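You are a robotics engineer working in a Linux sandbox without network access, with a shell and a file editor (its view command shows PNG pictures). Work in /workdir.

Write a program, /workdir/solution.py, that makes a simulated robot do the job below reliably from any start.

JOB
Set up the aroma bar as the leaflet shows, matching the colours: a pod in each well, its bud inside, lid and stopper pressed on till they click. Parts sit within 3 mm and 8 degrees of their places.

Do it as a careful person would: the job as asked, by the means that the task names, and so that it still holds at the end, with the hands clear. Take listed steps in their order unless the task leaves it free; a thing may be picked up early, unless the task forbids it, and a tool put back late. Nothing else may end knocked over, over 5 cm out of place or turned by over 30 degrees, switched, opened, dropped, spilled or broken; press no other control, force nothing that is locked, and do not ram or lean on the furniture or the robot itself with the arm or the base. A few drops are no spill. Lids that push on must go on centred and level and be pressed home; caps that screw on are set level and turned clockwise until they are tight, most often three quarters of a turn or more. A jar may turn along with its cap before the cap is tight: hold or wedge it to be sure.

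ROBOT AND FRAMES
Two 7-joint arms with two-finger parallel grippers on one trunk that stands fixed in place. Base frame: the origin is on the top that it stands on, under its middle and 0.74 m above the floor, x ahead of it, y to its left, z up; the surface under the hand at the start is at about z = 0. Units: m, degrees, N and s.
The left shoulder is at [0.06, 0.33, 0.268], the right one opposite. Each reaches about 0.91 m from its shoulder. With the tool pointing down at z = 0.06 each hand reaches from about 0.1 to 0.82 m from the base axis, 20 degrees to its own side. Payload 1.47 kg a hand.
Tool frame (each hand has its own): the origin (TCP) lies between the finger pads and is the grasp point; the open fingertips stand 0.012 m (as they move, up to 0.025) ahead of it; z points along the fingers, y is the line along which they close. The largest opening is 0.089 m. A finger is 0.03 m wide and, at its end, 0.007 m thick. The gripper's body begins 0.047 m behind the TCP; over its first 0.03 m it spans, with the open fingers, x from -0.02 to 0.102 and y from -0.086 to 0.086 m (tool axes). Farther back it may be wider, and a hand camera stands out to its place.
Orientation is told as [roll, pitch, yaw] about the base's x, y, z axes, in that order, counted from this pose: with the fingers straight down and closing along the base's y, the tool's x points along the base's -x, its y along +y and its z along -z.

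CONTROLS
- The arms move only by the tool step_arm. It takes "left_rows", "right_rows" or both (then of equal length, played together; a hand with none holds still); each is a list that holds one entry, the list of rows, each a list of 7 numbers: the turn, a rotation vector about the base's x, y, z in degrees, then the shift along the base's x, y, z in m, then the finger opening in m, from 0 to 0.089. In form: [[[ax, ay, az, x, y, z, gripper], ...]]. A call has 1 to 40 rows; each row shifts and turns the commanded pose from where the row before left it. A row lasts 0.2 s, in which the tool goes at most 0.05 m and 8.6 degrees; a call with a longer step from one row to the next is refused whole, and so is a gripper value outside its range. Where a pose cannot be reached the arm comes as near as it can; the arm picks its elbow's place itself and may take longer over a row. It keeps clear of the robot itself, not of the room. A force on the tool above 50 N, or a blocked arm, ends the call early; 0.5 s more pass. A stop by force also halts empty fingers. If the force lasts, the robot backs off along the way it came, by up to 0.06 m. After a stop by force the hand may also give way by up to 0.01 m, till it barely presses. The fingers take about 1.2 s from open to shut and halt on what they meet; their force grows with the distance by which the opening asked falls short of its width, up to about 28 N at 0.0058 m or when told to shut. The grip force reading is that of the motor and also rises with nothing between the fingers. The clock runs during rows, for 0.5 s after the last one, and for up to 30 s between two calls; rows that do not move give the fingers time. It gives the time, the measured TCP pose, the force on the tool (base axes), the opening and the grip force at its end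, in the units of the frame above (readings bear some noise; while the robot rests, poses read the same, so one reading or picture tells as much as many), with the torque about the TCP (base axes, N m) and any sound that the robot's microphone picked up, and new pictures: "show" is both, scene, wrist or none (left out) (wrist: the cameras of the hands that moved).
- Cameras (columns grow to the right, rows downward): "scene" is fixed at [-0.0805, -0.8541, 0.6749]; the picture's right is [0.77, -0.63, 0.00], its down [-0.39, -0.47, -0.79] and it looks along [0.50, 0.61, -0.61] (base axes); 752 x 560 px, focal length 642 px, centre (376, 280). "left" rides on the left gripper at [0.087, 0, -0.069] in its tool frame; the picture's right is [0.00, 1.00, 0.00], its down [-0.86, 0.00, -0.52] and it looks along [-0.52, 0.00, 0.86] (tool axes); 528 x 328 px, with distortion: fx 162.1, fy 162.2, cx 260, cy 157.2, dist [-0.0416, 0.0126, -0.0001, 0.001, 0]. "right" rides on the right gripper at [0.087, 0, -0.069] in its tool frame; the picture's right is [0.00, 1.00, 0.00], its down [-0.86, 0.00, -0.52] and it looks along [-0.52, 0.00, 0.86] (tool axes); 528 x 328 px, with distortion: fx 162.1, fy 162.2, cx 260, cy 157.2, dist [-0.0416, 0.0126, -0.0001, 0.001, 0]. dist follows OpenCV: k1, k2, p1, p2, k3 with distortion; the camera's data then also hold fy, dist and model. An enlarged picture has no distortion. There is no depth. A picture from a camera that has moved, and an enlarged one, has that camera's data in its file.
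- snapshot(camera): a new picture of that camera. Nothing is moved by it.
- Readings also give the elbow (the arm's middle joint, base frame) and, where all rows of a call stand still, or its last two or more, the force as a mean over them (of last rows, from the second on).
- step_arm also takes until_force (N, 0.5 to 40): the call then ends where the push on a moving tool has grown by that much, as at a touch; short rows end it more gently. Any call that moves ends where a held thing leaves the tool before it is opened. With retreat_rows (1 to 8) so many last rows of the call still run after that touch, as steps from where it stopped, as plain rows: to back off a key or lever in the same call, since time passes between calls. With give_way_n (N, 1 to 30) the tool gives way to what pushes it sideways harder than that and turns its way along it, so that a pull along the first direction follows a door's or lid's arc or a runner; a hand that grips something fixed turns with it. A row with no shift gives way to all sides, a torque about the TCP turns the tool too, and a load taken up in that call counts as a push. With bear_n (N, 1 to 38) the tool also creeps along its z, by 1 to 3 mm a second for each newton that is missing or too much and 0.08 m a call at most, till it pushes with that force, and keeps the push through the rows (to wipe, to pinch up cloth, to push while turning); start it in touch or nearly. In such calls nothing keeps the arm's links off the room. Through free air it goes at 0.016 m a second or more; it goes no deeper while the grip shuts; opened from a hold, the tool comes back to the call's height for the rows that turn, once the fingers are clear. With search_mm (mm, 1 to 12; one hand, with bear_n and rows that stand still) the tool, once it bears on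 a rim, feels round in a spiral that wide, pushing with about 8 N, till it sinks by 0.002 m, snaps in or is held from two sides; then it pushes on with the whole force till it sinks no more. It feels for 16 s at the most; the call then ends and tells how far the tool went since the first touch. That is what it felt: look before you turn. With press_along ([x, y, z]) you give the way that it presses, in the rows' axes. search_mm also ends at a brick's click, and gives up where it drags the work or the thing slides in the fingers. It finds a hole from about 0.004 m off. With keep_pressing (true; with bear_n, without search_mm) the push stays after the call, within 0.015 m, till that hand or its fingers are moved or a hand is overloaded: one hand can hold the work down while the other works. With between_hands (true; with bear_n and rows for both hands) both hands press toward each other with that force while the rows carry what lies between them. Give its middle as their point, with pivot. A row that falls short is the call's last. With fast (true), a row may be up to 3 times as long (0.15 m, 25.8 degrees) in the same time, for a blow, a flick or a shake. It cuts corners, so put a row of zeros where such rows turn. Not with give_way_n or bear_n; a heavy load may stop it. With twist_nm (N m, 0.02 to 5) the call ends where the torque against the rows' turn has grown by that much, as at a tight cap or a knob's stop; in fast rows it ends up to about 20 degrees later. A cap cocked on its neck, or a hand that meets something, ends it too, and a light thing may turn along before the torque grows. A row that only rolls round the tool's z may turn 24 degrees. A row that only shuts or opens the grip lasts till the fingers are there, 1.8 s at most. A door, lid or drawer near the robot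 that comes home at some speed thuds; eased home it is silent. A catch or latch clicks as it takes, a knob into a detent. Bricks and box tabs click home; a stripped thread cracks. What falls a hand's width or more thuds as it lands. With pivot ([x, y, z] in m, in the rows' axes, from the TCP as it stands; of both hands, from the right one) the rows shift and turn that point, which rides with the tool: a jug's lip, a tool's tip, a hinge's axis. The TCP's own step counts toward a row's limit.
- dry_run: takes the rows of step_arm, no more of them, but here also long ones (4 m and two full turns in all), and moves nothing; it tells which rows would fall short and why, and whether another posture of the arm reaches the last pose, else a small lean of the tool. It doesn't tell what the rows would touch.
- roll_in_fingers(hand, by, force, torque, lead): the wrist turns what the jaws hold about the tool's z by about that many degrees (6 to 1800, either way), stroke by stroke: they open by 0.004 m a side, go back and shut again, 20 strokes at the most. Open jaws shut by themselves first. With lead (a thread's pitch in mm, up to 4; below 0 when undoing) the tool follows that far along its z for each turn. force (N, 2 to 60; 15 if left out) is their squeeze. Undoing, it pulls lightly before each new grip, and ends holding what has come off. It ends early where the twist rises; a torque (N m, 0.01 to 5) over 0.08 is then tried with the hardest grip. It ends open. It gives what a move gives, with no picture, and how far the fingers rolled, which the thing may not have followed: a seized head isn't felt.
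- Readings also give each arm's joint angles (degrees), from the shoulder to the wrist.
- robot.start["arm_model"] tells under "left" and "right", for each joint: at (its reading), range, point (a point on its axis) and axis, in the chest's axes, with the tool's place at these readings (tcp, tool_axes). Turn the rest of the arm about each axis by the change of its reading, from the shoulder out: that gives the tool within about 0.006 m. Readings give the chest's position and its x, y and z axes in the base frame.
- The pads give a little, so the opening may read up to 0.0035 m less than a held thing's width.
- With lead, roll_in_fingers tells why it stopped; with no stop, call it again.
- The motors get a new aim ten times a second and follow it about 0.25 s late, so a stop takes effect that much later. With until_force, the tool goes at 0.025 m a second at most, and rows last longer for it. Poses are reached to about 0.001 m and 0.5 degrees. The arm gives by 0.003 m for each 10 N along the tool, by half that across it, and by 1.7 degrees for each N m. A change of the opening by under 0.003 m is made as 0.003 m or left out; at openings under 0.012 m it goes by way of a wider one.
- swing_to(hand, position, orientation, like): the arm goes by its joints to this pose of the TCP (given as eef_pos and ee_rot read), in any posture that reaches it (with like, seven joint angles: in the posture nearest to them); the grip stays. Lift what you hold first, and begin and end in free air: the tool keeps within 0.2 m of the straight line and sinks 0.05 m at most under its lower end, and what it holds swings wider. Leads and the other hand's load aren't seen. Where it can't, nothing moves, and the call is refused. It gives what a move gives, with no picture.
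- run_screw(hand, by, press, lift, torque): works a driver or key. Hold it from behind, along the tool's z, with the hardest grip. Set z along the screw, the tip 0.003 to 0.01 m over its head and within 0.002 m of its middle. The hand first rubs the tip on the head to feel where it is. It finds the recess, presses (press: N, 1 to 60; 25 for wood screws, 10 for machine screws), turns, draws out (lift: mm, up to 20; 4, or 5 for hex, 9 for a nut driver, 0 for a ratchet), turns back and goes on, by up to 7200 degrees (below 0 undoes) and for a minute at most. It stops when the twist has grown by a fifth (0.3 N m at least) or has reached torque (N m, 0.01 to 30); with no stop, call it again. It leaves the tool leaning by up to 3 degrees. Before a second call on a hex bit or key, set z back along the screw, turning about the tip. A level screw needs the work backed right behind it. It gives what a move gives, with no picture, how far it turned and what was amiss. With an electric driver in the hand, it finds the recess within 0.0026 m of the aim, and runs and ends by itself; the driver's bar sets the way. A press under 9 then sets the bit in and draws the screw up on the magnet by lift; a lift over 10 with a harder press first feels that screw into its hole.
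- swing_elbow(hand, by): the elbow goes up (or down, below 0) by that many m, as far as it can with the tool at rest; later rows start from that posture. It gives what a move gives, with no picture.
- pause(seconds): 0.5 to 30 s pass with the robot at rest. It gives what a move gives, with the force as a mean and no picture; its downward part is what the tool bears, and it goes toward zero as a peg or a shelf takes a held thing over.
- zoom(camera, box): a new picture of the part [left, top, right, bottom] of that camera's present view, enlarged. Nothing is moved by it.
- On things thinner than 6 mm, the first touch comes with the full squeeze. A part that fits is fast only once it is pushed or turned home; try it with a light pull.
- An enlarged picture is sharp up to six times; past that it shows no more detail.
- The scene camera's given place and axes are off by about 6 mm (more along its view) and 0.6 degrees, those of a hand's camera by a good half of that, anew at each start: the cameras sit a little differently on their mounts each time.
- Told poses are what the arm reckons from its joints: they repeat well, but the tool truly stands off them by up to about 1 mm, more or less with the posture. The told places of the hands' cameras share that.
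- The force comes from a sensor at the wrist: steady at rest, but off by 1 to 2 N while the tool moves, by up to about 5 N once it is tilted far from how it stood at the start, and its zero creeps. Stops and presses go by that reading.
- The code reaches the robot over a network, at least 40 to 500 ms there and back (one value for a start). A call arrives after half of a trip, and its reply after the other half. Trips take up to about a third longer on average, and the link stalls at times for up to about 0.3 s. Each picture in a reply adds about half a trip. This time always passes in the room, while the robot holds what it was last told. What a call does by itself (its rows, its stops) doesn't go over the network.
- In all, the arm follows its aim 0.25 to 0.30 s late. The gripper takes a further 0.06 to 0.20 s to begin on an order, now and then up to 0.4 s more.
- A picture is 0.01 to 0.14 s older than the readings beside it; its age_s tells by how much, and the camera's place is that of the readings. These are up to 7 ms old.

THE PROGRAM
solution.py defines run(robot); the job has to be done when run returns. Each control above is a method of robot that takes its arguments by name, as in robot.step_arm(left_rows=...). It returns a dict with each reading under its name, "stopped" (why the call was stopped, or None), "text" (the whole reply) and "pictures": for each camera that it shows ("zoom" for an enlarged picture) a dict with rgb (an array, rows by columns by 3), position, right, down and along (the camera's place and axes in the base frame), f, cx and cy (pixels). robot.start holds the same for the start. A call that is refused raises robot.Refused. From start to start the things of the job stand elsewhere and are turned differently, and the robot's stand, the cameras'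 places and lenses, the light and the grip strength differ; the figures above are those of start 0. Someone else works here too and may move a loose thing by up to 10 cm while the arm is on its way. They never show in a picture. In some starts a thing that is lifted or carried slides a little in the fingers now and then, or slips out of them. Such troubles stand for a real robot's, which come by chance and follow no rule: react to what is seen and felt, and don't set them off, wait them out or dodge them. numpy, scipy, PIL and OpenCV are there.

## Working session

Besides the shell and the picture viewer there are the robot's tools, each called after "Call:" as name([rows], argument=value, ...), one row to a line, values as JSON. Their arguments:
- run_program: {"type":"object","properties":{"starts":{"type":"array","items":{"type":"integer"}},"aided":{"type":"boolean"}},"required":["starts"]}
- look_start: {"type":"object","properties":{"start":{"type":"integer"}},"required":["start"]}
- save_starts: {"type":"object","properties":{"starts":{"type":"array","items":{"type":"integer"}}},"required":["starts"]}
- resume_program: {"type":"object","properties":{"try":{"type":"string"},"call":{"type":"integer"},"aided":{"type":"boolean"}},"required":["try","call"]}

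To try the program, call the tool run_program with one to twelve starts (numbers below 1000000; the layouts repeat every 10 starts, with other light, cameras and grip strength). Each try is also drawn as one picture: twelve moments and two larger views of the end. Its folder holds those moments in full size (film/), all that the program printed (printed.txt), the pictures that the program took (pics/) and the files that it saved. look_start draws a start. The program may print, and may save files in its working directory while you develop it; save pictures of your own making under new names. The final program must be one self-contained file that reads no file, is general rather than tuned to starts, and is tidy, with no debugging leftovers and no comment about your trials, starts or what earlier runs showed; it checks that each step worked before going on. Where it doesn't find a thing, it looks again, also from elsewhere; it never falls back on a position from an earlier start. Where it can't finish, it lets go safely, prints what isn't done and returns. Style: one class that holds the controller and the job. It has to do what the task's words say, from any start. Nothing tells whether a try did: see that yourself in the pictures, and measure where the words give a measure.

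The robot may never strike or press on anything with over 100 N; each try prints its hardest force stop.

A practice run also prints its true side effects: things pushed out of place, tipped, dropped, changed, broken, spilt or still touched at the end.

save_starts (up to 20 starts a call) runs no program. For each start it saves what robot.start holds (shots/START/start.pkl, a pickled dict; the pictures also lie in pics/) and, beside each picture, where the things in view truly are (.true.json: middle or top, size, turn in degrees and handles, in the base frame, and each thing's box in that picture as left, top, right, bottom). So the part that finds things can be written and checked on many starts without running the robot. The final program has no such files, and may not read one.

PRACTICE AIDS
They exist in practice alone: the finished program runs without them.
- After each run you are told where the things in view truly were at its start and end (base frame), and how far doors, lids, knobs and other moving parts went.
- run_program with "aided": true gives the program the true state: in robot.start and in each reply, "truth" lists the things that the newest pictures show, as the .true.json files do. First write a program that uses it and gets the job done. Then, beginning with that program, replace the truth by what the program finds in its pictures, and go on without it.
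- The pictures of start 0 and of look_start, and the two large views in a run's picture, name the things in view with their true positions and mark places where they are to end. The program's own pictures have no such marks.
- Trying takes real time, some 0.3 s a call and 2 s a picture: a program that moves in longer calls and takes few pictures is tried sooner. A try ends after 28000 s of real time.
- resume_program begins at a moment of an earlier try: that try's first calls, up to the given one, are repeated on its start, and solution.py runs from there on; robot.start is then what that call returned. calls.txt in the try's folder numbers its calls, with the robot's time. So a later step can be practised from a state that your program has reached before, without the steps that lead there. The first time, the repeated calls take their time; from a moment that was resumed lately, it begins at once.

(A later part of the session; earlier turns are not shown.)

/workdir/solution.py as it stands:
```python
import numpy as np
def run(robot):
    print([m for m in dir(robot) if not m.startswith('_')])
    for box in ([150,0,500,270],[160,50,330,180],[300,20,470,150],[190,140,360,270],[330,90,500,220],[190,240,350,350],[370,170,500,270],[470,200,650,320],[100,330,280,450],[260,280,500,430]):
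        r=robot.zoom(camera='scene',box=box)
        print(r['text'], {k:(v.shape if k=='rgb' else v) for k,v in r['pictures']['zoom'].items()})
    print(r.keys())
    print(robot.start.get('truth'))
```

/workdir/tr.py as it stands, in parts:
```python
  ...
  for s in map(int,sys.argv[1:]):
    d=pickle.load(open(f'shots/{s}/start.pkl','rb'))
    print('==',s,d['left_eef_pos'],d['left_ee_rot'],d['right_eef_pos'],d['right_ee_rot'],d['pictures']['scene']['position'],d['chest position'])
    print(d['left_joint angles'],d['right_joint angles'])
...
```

```bash
cd /workdir; ls -R runs/002_start8; head -c 2500 runs/002_start8/printed.txt; cat runs/002_start8/calls.txt; cat > mont.py <<'E'
import sys
from PIL import Image, ImageDraw
def mont(out,files,cols=2,scale=1.0):
    ims=[Image.open(f).convert('RGB') for f in files]
    ims=[i.resize((int(i.width*scale),int(i.height*scale)),Image.LANCZOS) for i in ims]
    w=max(i.width for i in ims);h=max(i.height for i in ims)
    rows=(len(ims)+cols-1)//cols
    im=Image.new('RGB',(w*cols,h*rows))
    for k,i in enumerate(ims):
        ImageDraw.Draw(i).text((3,i.height-12),files[k].split('/')[-1],fill=(255,0,0))
        im.paste(i,((k%cols)*w,(k//cols)*h))
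    im.save(out)
if __name__=='__main__':
    mont(sys.argv[1],sys.argv[4:],int(sys.argv[2]),float(sys.argv[3]))
E
python3 mont.py v/a.png 2 1 $(ls runs/002_start8/pics/*zoom*.png | sed -n 2,5p); python3 mont.py v/b.png 2 1 $(ls runs/002_start8/pics/*zoom*.png | sed -n 6,10p)
```

```text
runs/002_start8:
calls.txt
film
film.png
pics
printed.txt
solution.py

runs/002_start8/film:
00_0s.png
01_0s.png
02_0s.png
03_0s.png
04_0s.png
05_0s.png
06_2s.png
07_2s.png
08_2s.png
09_2s.png
10_2s.png
11_2s.png

runs/002_start8/pics:
000_left.json
000_left.png
000_right.json
000_right.png
000_scene.json
000_scene.png
001_zoom.json
001_zoom.png
002_zoom.json
002_zoom.png
003_zoom.json
003_zoom.png
004_zoom.json
004_zoom.png
005_zoom.json
005_zoom.png
006_zoom.json
006_zoom.png
007_zoom.json
007_zoom.png
008_zoom.json
008_zoom.png
009_zoom.json
009_zoom.png
010_zoom.json
010_zoom.png
['Refused', 'start']
2.07 times; it has an f, cx and cy of its own {'position': array([ 0.0034, -0.2008,  1.001 ]), 'right': array([ 0.3393, -0.9407,  0.    ]), 'down': array([-0.8767, -0.3162, -0.3626]), 'along': array([ 0.3411,  0.123 , -0.932 ]), 'f': 1458.8, 'cx': 481.8, 'cy': 580.7, 'age_s': 0.1, 'rgb': (560, 752, 3)}
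4.31 times; it has an f, cx and cy of its own {'position': array([ 0.0034, -0.2008,  1.001 ]), 'right': array([ 0.3393, -0.9407,  0.    ]), 'down': array([-0.8767, -0.3162, -0.3626]), 'along': array([ 0.3411,  0.123 , -0.932 ]), 'f': 3029.8, 'cx': 940.3, 'cy': 990.8, 'age_s': 0.085, 'rgb': (560, 752, 3)}
4.31 times; it has an f, cx and cy of its own {'position': array([ 0.0034, -0.2008,  1.001 ]), 'right': array([ 0.3393, -0.9407,  0.    ]), 'down': array([-0.8767, -0.3162, -0.3626]), 'along': array([ 0.3411,  0.123 , -0.932 ]), 'f': 3029.8, 'cx': 337.2, 'cy': 1120.0, 'age_s': 0.093, 'rgb': (560, 752, 3)}
4.31 times; it has an f, cx and cy of its own {'position': array([ 0.0034, -0.2008,  1.001 ]), 'right': array([ 0.3393, -0.9407,  0.    ]), 'down': array([-0.8767, -0.3162, -0.3626]), 'along': array([ 0.3411,  0.123 , -0.932 ]), 'f': 3029.8, 'cx': 811.1, 'cy': 603.1, 'age_s': 0.077, 'rgb': (560, 752, 3)}
4.31 times; it has an f, cx and cy of its own {'position': array([ 0.0034, -0.2008,  1.001 ]), 'right': array([ 0.3393, -0.9407,  0.    ]), 'down': array([-0.8767, -0.3162, -0.3626]), 'along': array([ 0.3411,  0.123 , -0.932 ]), 'f': 3029.8, 'cx': 208.0, 'cy': 818.5, 'age_s': 0.085, 'rgb': (560, 752, 3)}
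4.70 times; it has an f, cx and cy of its own {'position': array([ 0.0034, -0.2008,  1.001 ]), 'right': array([ 0.3393, -0.9407,  0.    ]), 'down': array([-0.8767, -0.3162, -0.3626]), 'along': array([ 0.3411,  0.123 , -0.932 ]), 'f': 3305.7, 'cx': 874.2, 'cy': 209.5, 'age_s': 0.102, 'rgb': (560, 752, 3)}
5.60 times; it has an f, cx and cy of its own {'position': array([ 0.0034, -0.2008,  1.001 ]), 'right': array([ 0.3393, -0.9407,  0.    ]), 'down': array([-0.8767, -0.3162, -0.3626]), 'along': array([ 0.3411,  0.123 , -0.932 ]), 'f': 3938.7, 'cx': 45.6, 'cy': 616.0, 'age_s': 0.097, 'rgb': (560, 752, 3)}
4.18 times; it has an f, cx and cy of its own {'position': array([ 0.0034, -0.2008,  1.001 ]), 'right': array([ 0.3393, -0.9407,  0.    ]), 'down': array([-0.8767, -0.3162, -0.3626]), 'along': array([ 0.3411,  0.123 , -0.932 ]), 'f': 2938.4, 'cx': -392.7, 'cy': 363.6, 'age_s': 0.081, 'rgb': (560, 752, 3)}
4.18 times; it has an f, cx and 1 0.1 s zoom
2 0.4 s zoom
3 0.6 s zoom
4 0.9 s zoom
5 1.1 s zoom
6 1.4 s zoom
7 1.6 s zoom
8 1.9 s zoom
9 2.1 s zoom
10 2.4 s zoom
```

View /workdir/v/a.png

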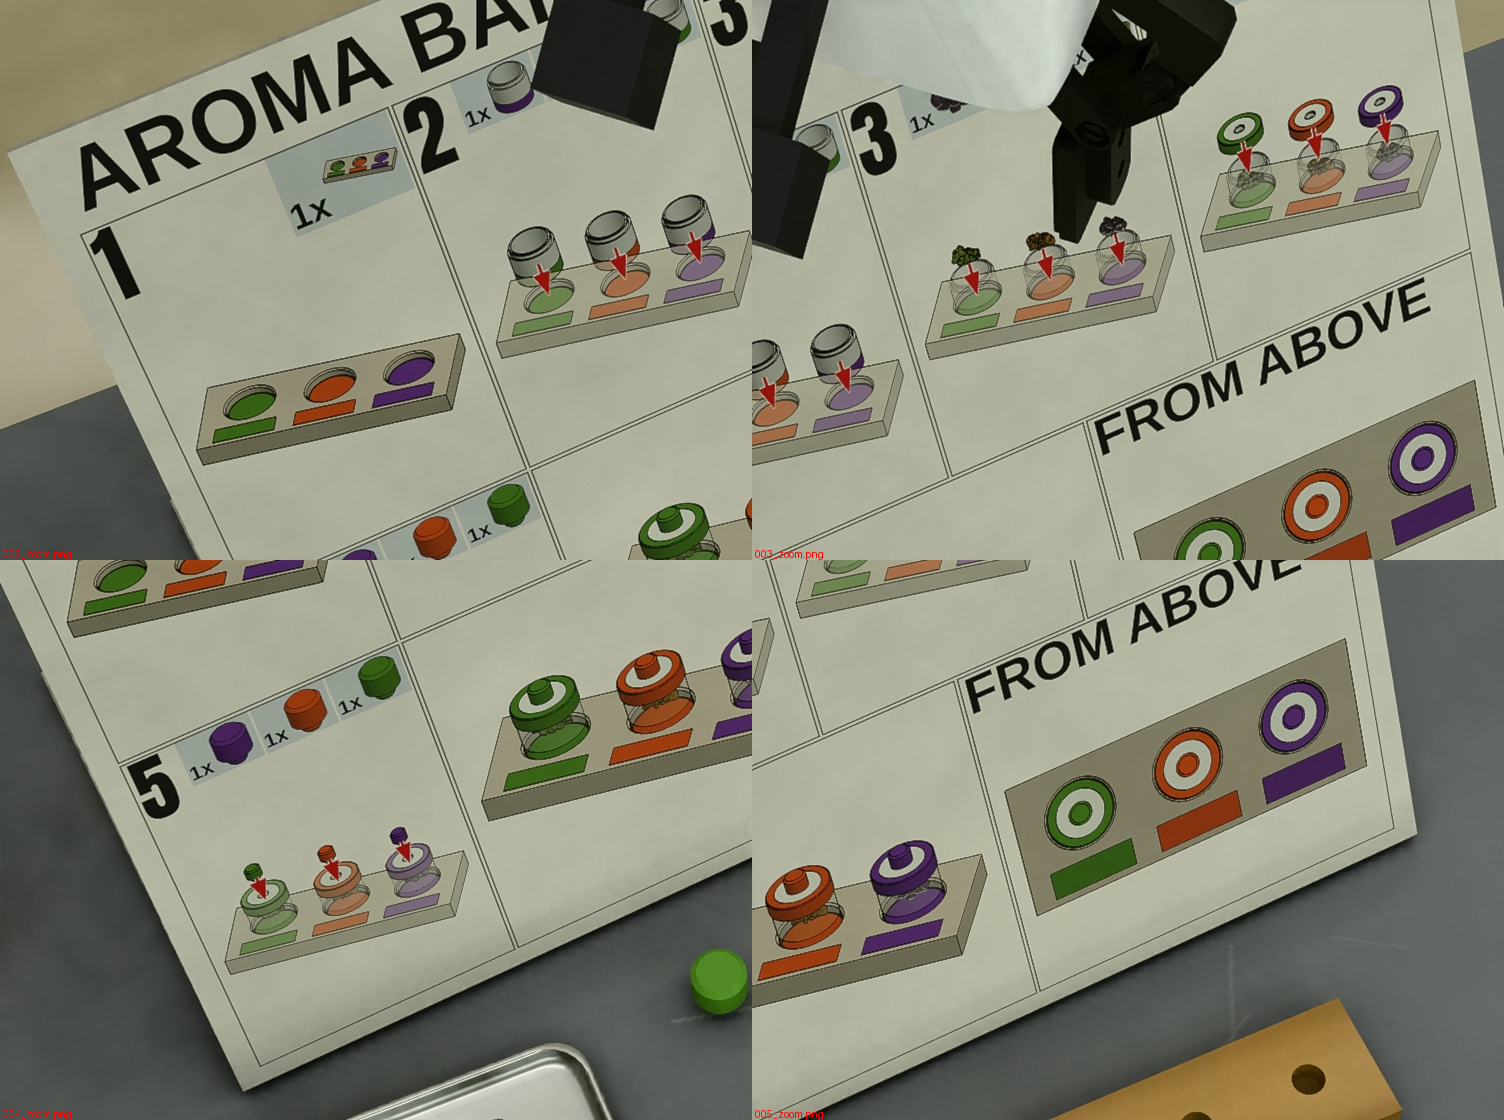

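View /workdir/v/b.png

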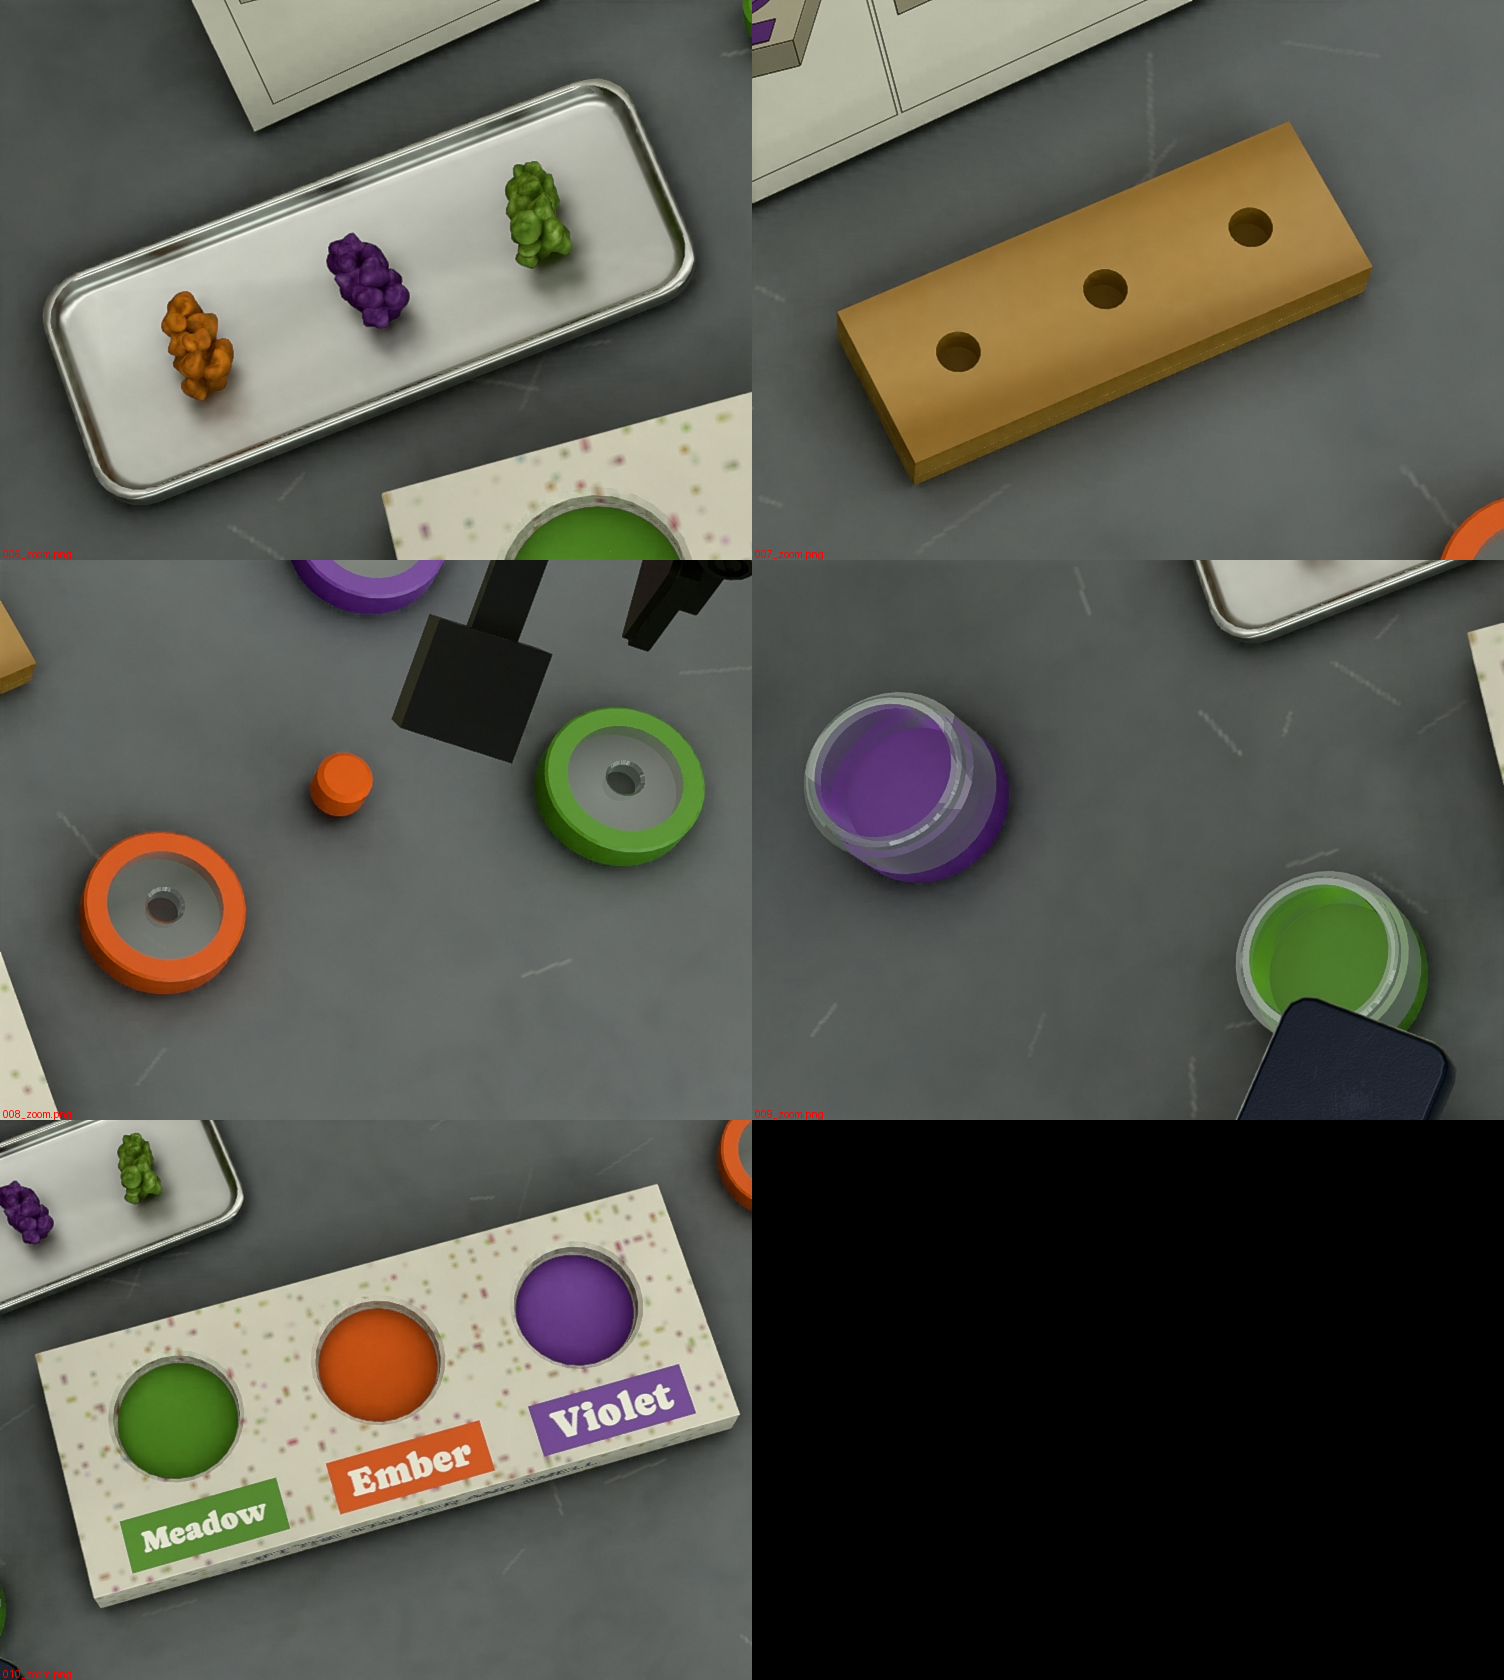

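View /workdir/runs/003_start8/pics/000_scene.png

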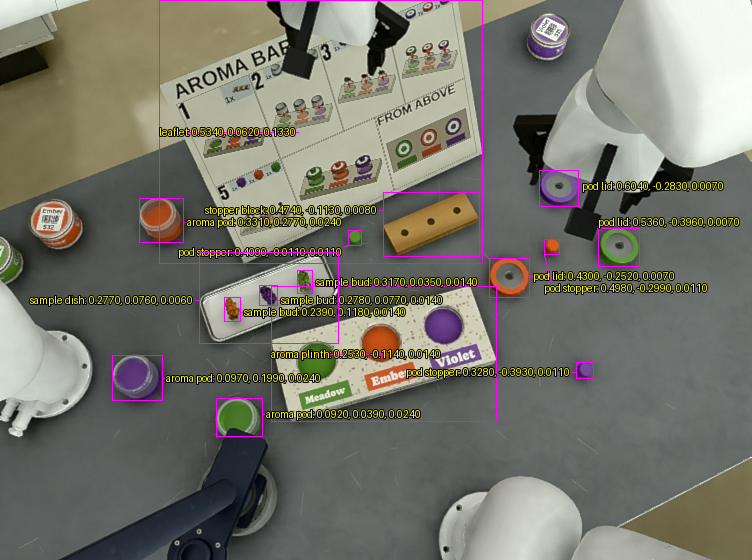

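```bash
cd /workdir; cat > geo.py <<'E'
import numpy as np, json, pickle
from PIL import Image
def load(path):
    c=json.load(open(path.replace('.png','.json')))
    for k in ('position','right','down','along'): c[k]=np.array(c[k],float)
    c['rgb']=np.array(Image.open(path).convert('RGB'))
    return c
def ray(c,u,v):
    d=c['along']+c['right']*(u-c['cx'])/c['f']+c['down']*(v-c['cy'])/c.get('fy',c['f'])
    return d/np.linalg.norm(d)
def hit(c,u,v,z=0):
    d=ray(c,u,v); return c['position']+d*(z-c['position'][2])/d[2]
def proj(c,P):
    P=np.asarray(P,float)-c['position']
    z=P@c['along']
    return np.stack([c['cx']+c['f']*(P@c['right'])/z,c['cy']+c.get('fy',c['f'])*(P@c['down'])/z],-1)
def tri(obs):
    A=np.zeros((3,3));b=np.zeros(3)
    for c,u,v in obs:
        d=ray(c,u,v);M=np.eye(3)-np.outer(d,d);A+=M;b+=M@c['position']
    return np.linalg.solve(A,b)
E
python3 - <<'E'
from geo import *
import cv2
tiles=[]
for s in range(20):
    c=load(f'shots/{s}/pics/000_scene.png')
    l=load(f'shots/{s}/pics/000_left.png');r=load(f'shots/{s}/pics/000_right.png')
    d=pickle.load(open(f'shots/{s}/start.pkl','rb'))
    print(s,c['position'],c['f'],c['rgb'].shape,'|',l['f'],l['cx'],l['cy'],np.round(l['position']-d['left_eef_pos'],4),l['along'],'|',r['f'],np.round(r['position']-d['right_eef_pos'],4),r['along'], r['rgb'].shape)
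    u,v=proj(c,[0,0,0.06])
    im=c['rgb'].copy()
    M=np.array([[2.0,0,150-2*u],[0,2.0,150-2*v]])
    t=cv2.warpAffine(im,M,(300,300),flags=cv2.INTER_CUBIC)
    for a,col in (([.1,0,0],(255,0,0)),([0,.1,0],(0,255,0)),([0,0,.1],(0,255,255))):
        p=proj(c,[[0,0,0],a])*2+M[:,2]
        cv2.line(t,tuple(p[0].astype(int)),tuple(p[1].astype(int)),col,1)
    cv2.putText(t,str(s),(5,20),0,0.6,(255,255,0),1)
    tiles.append(t)
Image.fromarray(np.vstack([np.hstack(tiles[i*5:i*5+5]) for i in range(4)])).save('v/a.png')
E
```

```text
0 [-0.0805 -0.8541  0.6749] 641.9 (560, 752, 3) | 162.1 260.0 157.2 [-0.086  -0.0003  0.0703] [ 0.5183 -0.0016 -0.8552] | 162.1 [-0.0864 -0.0016  0.0694] [ 0.517 -0.    -0.856] (328, 528, 3)
1 [0.7036 0.851  0.7219] 581.2 (560, 752, 3) | 162.1 260.0 157.2 [-0.0858 -0.0005  0.0705] [ 0.5161 -0.0022 -0.8565] | 162.1 [-0.0861 -0.0014  0.0692] [ 5.174e-01 -7.000e-04 -8.558e-01] (328, 528, 3)
2 [ 0.6182 -1.0016  0.6785] 685.5 (560, 752, 3) | 162.1 260.0 157.2 [-0.0861 -0.001   0.0704] [ 5.183e-01  3.000e-04 -8.552e-01] | 162.1 [-0.0863 -0.0014  0.0693] [ 5.186e-01  3.000e-04 -8.551e-01] (328, 528, 3)
3 [ 0.2253 -0.6419  1.3859] 769.3 (560, 752, 3) | 162.1 260.0 157.2 [-0.0859 -0.0006  0.0706] [ 5.172e-01  4.000e-04 -8.559e-01] | 162.1 [-0.0862 -0.0013  0.0692] [ 5.167e-01 -2.000e-04 -8.562e-01] (328, 528, 3)
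4 [ 0.6667 -1.1488  1.0321] 769.3 (560, 752, 3) | 162.1 260.0 157.2 [-0.0859 -0.0006  0.0705] [ 0.5172  0.0021 -0.8558] | 162.1 [-0.0862 -0.0015  0.0688] [ 0.5177  0.0032 -0.8556] (328, 528, 3)
5 [0.6877 0.9029 0.3561] 719.9 (560, 752, 3) | 162.1 260.0 157.2 [-0.0859 -0.0006  0.0706] [ 0.5172 -0.0018 -0.8559] | 162.1 [-0.0865 -0.0019  0.0693] [ 5.180e-01  2.000e-04 -8.553e-01] (328, 528, 3)
6 [ 0.6255 -0.8714  0.8544] 646.9 (560, 752, 3) | 162.1 260.0 157.2 [-0.086  -0.0006  0.0706] [ 0.5173 -0.0013 -0.8558] | 162.1 [-0.0864 -0.0018  0.0695] [ 0.5168 -0.0013 -0.8561] (328, 528, 3)
7 [0.0131 0.2326 1.0668] 769.3 (560, 752, 3) | 162.1 260.0 157.2 [-0.0861 -0.0008  0.0705] [ 0.516  -0.0009 -0.8565] | 162.1 [-0.0865 -0.001   0.069 ] [ 5.166e-01 -8.000e-04 -8.562e-01] (328, 528, 3)
8 [ 0.0034 -0.2008  1.001 ] 703.3 (560, 752, 3) | 162.1 260.0 157.2 [-0.0861 -0.0008  0.0705] [ 5.171e-01 -3.000e-04 -8.560e-01] | 162.1 [-0.0866 -0.0011  0.0694] [ 5.176e-01 -3.000e-04 -8.557e-01] (328, 528, 3)
9 [ 0.7676 -0.9377  0.6391] 682.4 (560, 752, 3) | 162.1 260.0 157.2 [-0.0858 -0.001   0.0702] [ 0.5169 -0.001  -0.8561] | 162.1 [-0.0861 -0.0013  0.0689] [ 5.191e-01 -2.000e-04 -8.547e-01] (328, 528, 3)
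10 [-0.0726  0.2545  0.8887] 759.8 (560, 752, 3) | 162.1 260.0 157.2 [-0.0859 -0.0004  0.0707] [ 0.5172 -0.0029 -0.8559] | 162.1 [-0.0863 -0.0009  0.069 ] [ 0.5171 -0.0022 -0.8559] (328, 528, 3)
11 [-0.4028 -0.0178  0.7534] 618.6 (560, 752, 3) | 162.1 260.0 157.2 [-0.0861 -0.0006  0.0705] [ 5.173e-01  7.000e-04 -8.558e-01] | 162.1 [-0.0865 -0.0016  0.069 ] [ 5.181e-01  6.000e-04 -8.553e-01] (328, 528, 3)
12 [ 0.7527 -0.9463  0.6773] 590.8 (560, 752, 3) | 162.1 260.0 157.2 [-0.0856 -0.0007  0.0706] [ 5.172e-01 -5.000e-04 -8.559e-01] | 162.1 [-0.0862 -0.0014  0.0692] [ 0.518  -0.0012 -0.8554] (328, 528, 3)
13 [ 0.7714 -1.0917  1.0033] 769.3 (560, 752, 3) | 162.1 260.0 157.2 [-0.0857 -0.0006  0.0708] [ 5.173e-01  1.000e-04 -8.557e-01] | 162.1 [-0.0863 -0.0012  0.0692] [ 0.5179 -0.     -0.8554] (328, 528, 3)
14 [ 0.6316 -1.1578  1.0361] 769.3 (560, 752, 3) | 162.1 260.0 157.2 [-0.0858 -0.0005  0.0706] [ 5.17e-01  8.00e-04 -8.56e-01] | 162.1 [-0.0861 -0.0014  0.0695] [ 0.5157  0.0018 -0.8567] (328, 528, 3)
15 [0.3837 0.8337 0.7092] 657.4 (560, 752, 3) | 162.1 260.0 157.2 [-0.0859 -0.0004  0.0708] [ 0.5165 -0.0015 -0.8563] | 162.1 [-0.0862 -0.0013  0.0693] [ 5.172e-01  5.000e-04 -8.559e-01] (328, 528, 3)
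16 [ 0.5082 -1.0653  0.6602] 717.3 (560, 752, 3) | 162.1 260.0 157.2 [-0.0862 -0.0004  0.0705] [ 5.169e-01 -8.000e-04 -8.560e-01] | 162.1 [-0.0863 -0.0014  0.0689] [ 5.17e-01 -1.00e-04 -8.56e-01] (328, 528, 3)
17 [0.48   1.0073 0.7188] 751.1 (560, 752, 3) | 162.1 260.0 157.2 [-0.0862 -0.0009  0.0703] [ 0.5191  0.0027 -0.8547] | 162.1 [-0.0864 -0.0013  0.0692] [ 0.5176  0.0013 -0.8556] (328, 528, 3)
18 [ 0.5091 -0.8294  0.6384] 672.1 (560, 752, 3) | 162.1 260.0 157.2 [-0.0859 -0.0007  0.0706] [ 0.5167  0.     -0.8562] | 162.1 [-0.0863 -0.0011  0.0691] [ 5.166e-01  2.000e-04 -8.562e-01] (328, 528, 3)
19 [-0.2435  0.1457  0.6782] 707.2 (560, 752, 3) | 162.1 260.0 157.2 [-0.0861 -0.0006  0.0706] [ 5.181e-01 -5.000e-04 -8.553e-01] | 162.1 [-0.0864 -0.0013  0.0693] [ 0.5175 -0.0014 -0.8557] (328, 528, 3)
```

View /workdir/v/a.png

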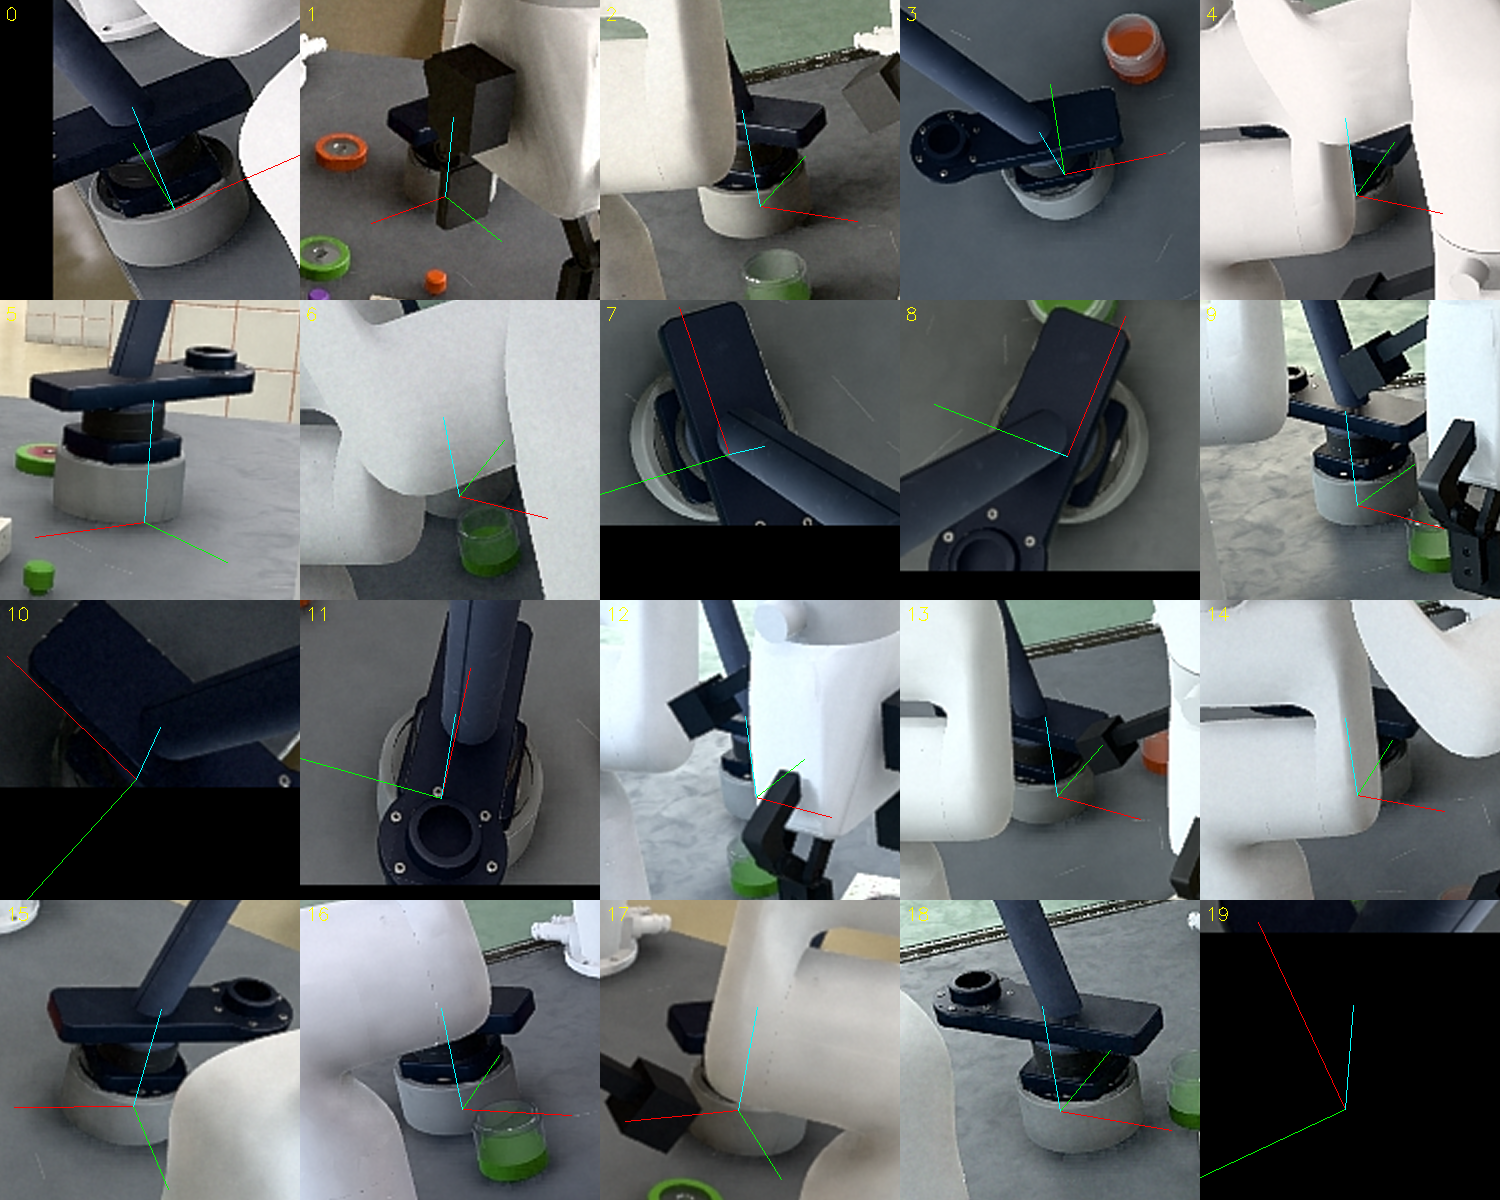

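```bash
cd /workdir; cat > lib0.py <<'E'
import numpy as np, time
from scipy.spatial.transform import Rotation as Rot
R0=np.diag([-1.,1,-1])
class B:
    def __init__(s,robot):
        s.r=robot; s.last=robot.start
        s.p={h:np.array(robot.start[h+'_eef_pos']) for h in('left','right')}
        s.R={h:Rot.from_euler('xyz',robot.start[h+'_ee_rot'],degrees=True) for h in('left','right')}
        s.g={h:min(0.089,robot.start[h+'_width']+0.0002) for h in('left','right')}
    def rows(s,h,p=None,rpy=None,g=None,v=0.045,w=8.0,n=None):
        p=s.p[h] if p is None else np.array(p,float)
        R=s.R[h] if rpy is None else Rot.from_euler('xyz',rpy,degrees=True)
        rv=(R*s.R[h].inv()).as_rotvec(degrees=True);d=p-s.p[h]
        g=s.g[h] if g is None else g
        n=n or int(max(1,np.ceil(np.linalg.norm(d)/v),np.ceil(np.linalg.norm(rv)/w)))
        return [[*map(float,rv/n),*map(float,d/n),float(g)]]*n,p,R,g
    def go(s,h,p=None,rpy=None,g=None,v=0.045,w=8.0,n=None,tag='',hold=0,**k):
        rows,p,R,g=s.rows(h,p,rpy,g,v,w,n)
        rows=rows+[[0,0,0,0,0,0,float(g)]]*hold
        r=s.r.step_arm(**{h+'_rows':[rows]},**k)
        s.p[h],s.R[h],s.g[h]=p,R,g
        if r['stopped'] or 'bear_n' in k:
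            s.p[h]=np.array(r[h+'_eef_pos'])
        s.last=r
        s.show(h,r,tag,p)
        return r
    def show(s,h,r,tag='',p=None):
        print(tag,h,'t',r['clock'],'aim',None if p is None else np.round(p,4),'pos',r[h+'_eef_pos'],r[h+'_ee_rot'],'F',r[h+'_wrist_force'],'T',r[h+'_torque'],'w',r[h+'_width'],r[h+'_grip_force'],'q',r[h+'_joint angles'],'STOP',r['stopped'],{k:v for k,v in r.items() if not k.startswith(('left_','right_','chest')) and k not in('text','pictures','truth','stopped','clock')})
    def sync(s,h,r):
        s.p[h]=np.array(r[h+'_eef_pos']);s.R[h]=Rot.from_euler('xyz',r[h+'_ee_rot'],degrees=True);s.last=r
    def dry(s,h,p=None,rpy=None):
        rows,*_=s.rows(h,p,rpy,n=8)
        r=s.r.dry_run(**{h+'_rows':[rows]})
        print('DRY',h,p,rpy,r['text'])
        return r
E
cat lib0.py > solution.py; cat >> solution.py <<'E'
def run(robot):
    b=B(robot)
    r=b.dry('left',[0.04,0,0.08],[0,0,0]); print(r)
    b.dry('left',[0.04,0,0.08],[0,0,90])
    b.dry('left',[0.092,0.039,0.03],[0,0,170])
    b.dry('left',[0.092,0.039,0.03],[0,0,-170])
    b.dry('left',[0.097,0.199,0.03],[0,0,0])
    b.dry('left',[0.097,0.199,0.03],[0,0,100])
    b.dry('right',[0.097,0.199,0.03],[0,0,0])
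    b.dry('right',[0.097,0.199,0.03],[0,0,70])
    b.dry('right',[0.097,0.199,0.03],[0,0,-90])
    b.dry('right',[0.097,0.199,0.03],[0,0,-170])
    b.dry('right',[0.85,-0.3,0.03],[0,0,0])
    b.dry('right',[0.49,0.03,0.33],[0,0,0])
    r=b.go('left',[0.3,0.2,0.25],[0,0,60],show='both'); print(r['text'])
    b.go('left',[0.25,0.1,0.25],[0,0,170],show='wrist')
    r=robot.zoom(camera='left',box=[130,0,390,162]); print(r['text'],{k:(v.shape if k=='rgb' else v) for k,v in r['pictures']['zoom'].items()})
    r=robot.zoom(camera='left',box=[0,0,528,328]); print(r['text'],{k:(v.shape if k=='rgb' else v) for k,v in r['pictures']['zoom'].items()})
    r=robot.zoom(camera='left',box=[230,30,290,90]); print(r['text'],{k:(v.shape if k=='rgb' else v) for k,v in r['pictures']['zoom'].items()})
    r=robot.zoom(camera='left',box=[130,160,390,320]); print(r['text'],{k:(v.shape if k=='rgb' else v) for k,v in r['pictures']['zoom'].items()})
    b.go('left',g=0.0,show='wrist')
    r=robot.zoom(camera='left',box=[200,160,320,260])
    b.go('left',g=0.056,show='wrist')
    b.go('right',[0.43,-0.252,0.1],[0,0,-30],show='wrist')
    r=robot.zoom(camera='right',box=[200,100,320,180])
    b.go('right',[0.43,-0.252,0.05],[0,0,-30],show='wrist')
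    r=robot.zoom(camera='right',box=[180,120,340,220])
E
```

```text
(no output)
```

Call:
run_program(starts=[8], aided=true)

```text
start 8: the program ran to its end; ended at 17 s after 25 calls; force stops 0; side effects: none; picture: runs/004_start8/film.png
truly, at the start (base frame, m): aroma plinth middle [0.253, -0.114, 0.014], turned -54.0 degrees; aroma pod middle [0.092, 0.039, 0.024], turned -36.0 degrees; sample bud middle [0.317, 0.035, 0.014], turned 33.0 degrees; aroma pod middle [0.331, 0.277, 0.024], turned 97.0 degrees; sample bud middle [0.239, 0.118, 0.014], turned 45.0 degrees; aroma pod middle [0.097, 0.199, 0.024], turned 148.0 degrees; sample bud middle [0.278, 0.077, 0.014], turned 57.0 degrees; pod lid middle [0.536, -0.396, 0.007], turned 159.0 degrees; pod stopper middle [0.409, -0.011, 0.011], turned 71.0 degrees; pod lid middle [0.43, -0.252, 0.007], turned -35.0 degrees; pod stopper middle [0.498, -0.299, 0.011], turned -12.0 degrees; pod lid middle [0.604, -0.283, 0.007], turned 139.0 degrees; pod stopper middle [0.328, -0.393, 0.011], turned 162.0 degrees; leaflet middle [0.534, 0.062, 0.133], turned -43.0 degrees; stopper block middle [0.474, -0.113, 0.008], turned -45.0 degrees; sample dish middle [0.277, 0.076, 0.006], turned -47.0 degrees
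truly, at the end (base frame, m): aroma plinth middle [0.253, -0.114, 0.014], turned -54.0 degrees; aroma pod middle [0.092, 0.039, 0.024], turned -36.0 degrees; sample bud middle [0.317, 0.035, 0.014], turned 33.0 degrees; aroma pod middle [0.331, 0.277, 0.024], turned 97.0 degrees; sample bud middle [0.239, 0.118, 0.014], turned 45.0 degrees; aroma pod middle [0.097, 0.199, 0.024], turned 148.0 degrees; sample bud middle [0.278, 0.077, 0.014], turned 57.0 degrees; pod lid middle [0.536, -0.396, 0.007], turned 159.0 degrees; pod stopper middle [0.409, -0.011, 0.011], turned 71.0 degrees; pod lid middle [0.43, -0.252, 0.007], turned -35.0 degrees; pod stopper middle [0.498, -0.299, 0.011], turned -12.0 degrees; pod lid middle [0.604, -0.283, 0.007], turned 139.0 degrees; pod stopper middle [0.328, -0.393, 0.011], turned 162.0 degrees; stopper block middle [0.474, -0.113, 0.008], turned -45.0 degrees; sample dish middle [0.277, 0.076, 0.006], turned -47.0 degrees; leaflet middle [0.534, 0.062, 0.133], turned -43.0 degrees
1  0.25] pos [0.25, 0.1006, 0.2498] [-0.4, 0.0, 170.2] F [0.1, 0.0, -0.2] T [0.0, 0.02, 0.0] w 0.0887 0.1 q [-15.2, -58.4, 46.8, 141.5, 38.1, 87.3, 2.1] STOP None {"left joints allow a turn about the tool's z of": [290.0, -100.0]}
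1.96 times; it has an f, cx and cy of its own {'position': array([0.335 , 0.0858, 0.3206]), 'right': array([-0.1727, -0.985 , -0.005 ]), 'down': array([-0.8443,  0.1455,  0.5159]), 'along': array([-0.5074,  0.0932, -0.8566]), 'f': 317.3, 'cx': 264.9, 'cy': 318.7, 'age_s': 0.083, 'rgb': (328, 528, 3)}
0.97 times; it has an f, cx and cy of its own {'position': array([0.335 , 0.0859, 0.3206]), 'right': array([-0.1733, -0.9848, -0.0045]), 'down': array([-0.844 ,  0.1463,  0.516 ]), 'along': array([-0.5076,  0.0932, -0.8566]), 'f': 157.4, 'cx': 261.6, 'cy': 157.0, 'age_s': 0.09, 'rgb': (328, 528, 3)}
5.26 times; it has an f, cx and cy of its own {'position': array([0.335 , 0.0859, 0.3205]), 'right': array([-0.1735, -0.9848, -0.0044]), 'down': array([-0.8439,  0.1464,  0.5162]), 'along': array([-0.5078,  0.0932, -0.8564]), 'f': 853.0, 'cx': 264.6, 'cy': 684.2, 'age_s': 0.075, 'rgb': (328, 528, 3)}
1.96 times; it has an f, cx and cy of its own {'position': array([0.335 , 0.0859, 0.3205]), 'right': array([-0.1735, -0.9848, -0.0044]), 'down': array([-0.8439,  0.1465,  0.5162]), 'along': array([-0.5078,  0.0932, -0.8564]), 'f': 318.0, 'cx': 264.9, 'cy': -4.2, 'age_s': 0.072, 'rgb': (328, 528, 3)}
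 left t 10.9 aim [0.25 0.1  0.25] pos [0.2501, 0.1007, 0.2497] [-0.3, 0.0, 170.0] F [-0.1, 0.0, -0.1] T [0.0, -0.02, 0.0] w 0.0 22.7 q [-15.2, -58.3, 46.8, 141.5, 38.1, 87.2, 1.9] STOP None {"left joints allow a turn about the tool's z of": [290.0, -100.0]}
 left t 13.1 aim [0.25 0.1  0.25] pos [0.2501, 0.1007, 0.2496] [-0.3, 0.0, 170.0] F [-0.3, 0.2, 0.0] T [-0.03, -0.04, 0.0] w 0.0556 0.1 q [-15.2, -58.3, 46.8, 141.5, 38.1, 87.2, 1.9] STOP None {"left joints allow a turn about the tool's z of": [290.0, -100.0]}
 right t 15.1 aim [ 0.43  -0.252  0.1  ] pos [0.4295, -0.2522, 0.0995] [-0.2, 0.1, -30.1] F [-0.3, 0.4, 0.0] T [-0.06, -0.04, 0.01] w 0.0887 0.1 q [92.5, -27.9, -80.9, 143.7, -38.3, 48.2, -109.3] STOP None {"right joints allow a turn about the tool's z of": [310.0, -80.0]}
 right t 16.5 aim [ 0.43  -0.252  0.05 ] pos [0.43, -0.252, 0.0504] [0.0, 0.0, -30.0] F [-0.2, 0.2, 0.4] T [-0.03, -0.03, 0.0] w 0.0887 0.1 q [107.8, -24.6, -99.5, 145.2, -41.7, 38.2, -107.8] STOP None {"right joints allow a turn about the tool's z of": [310.0, -80.0]}
```

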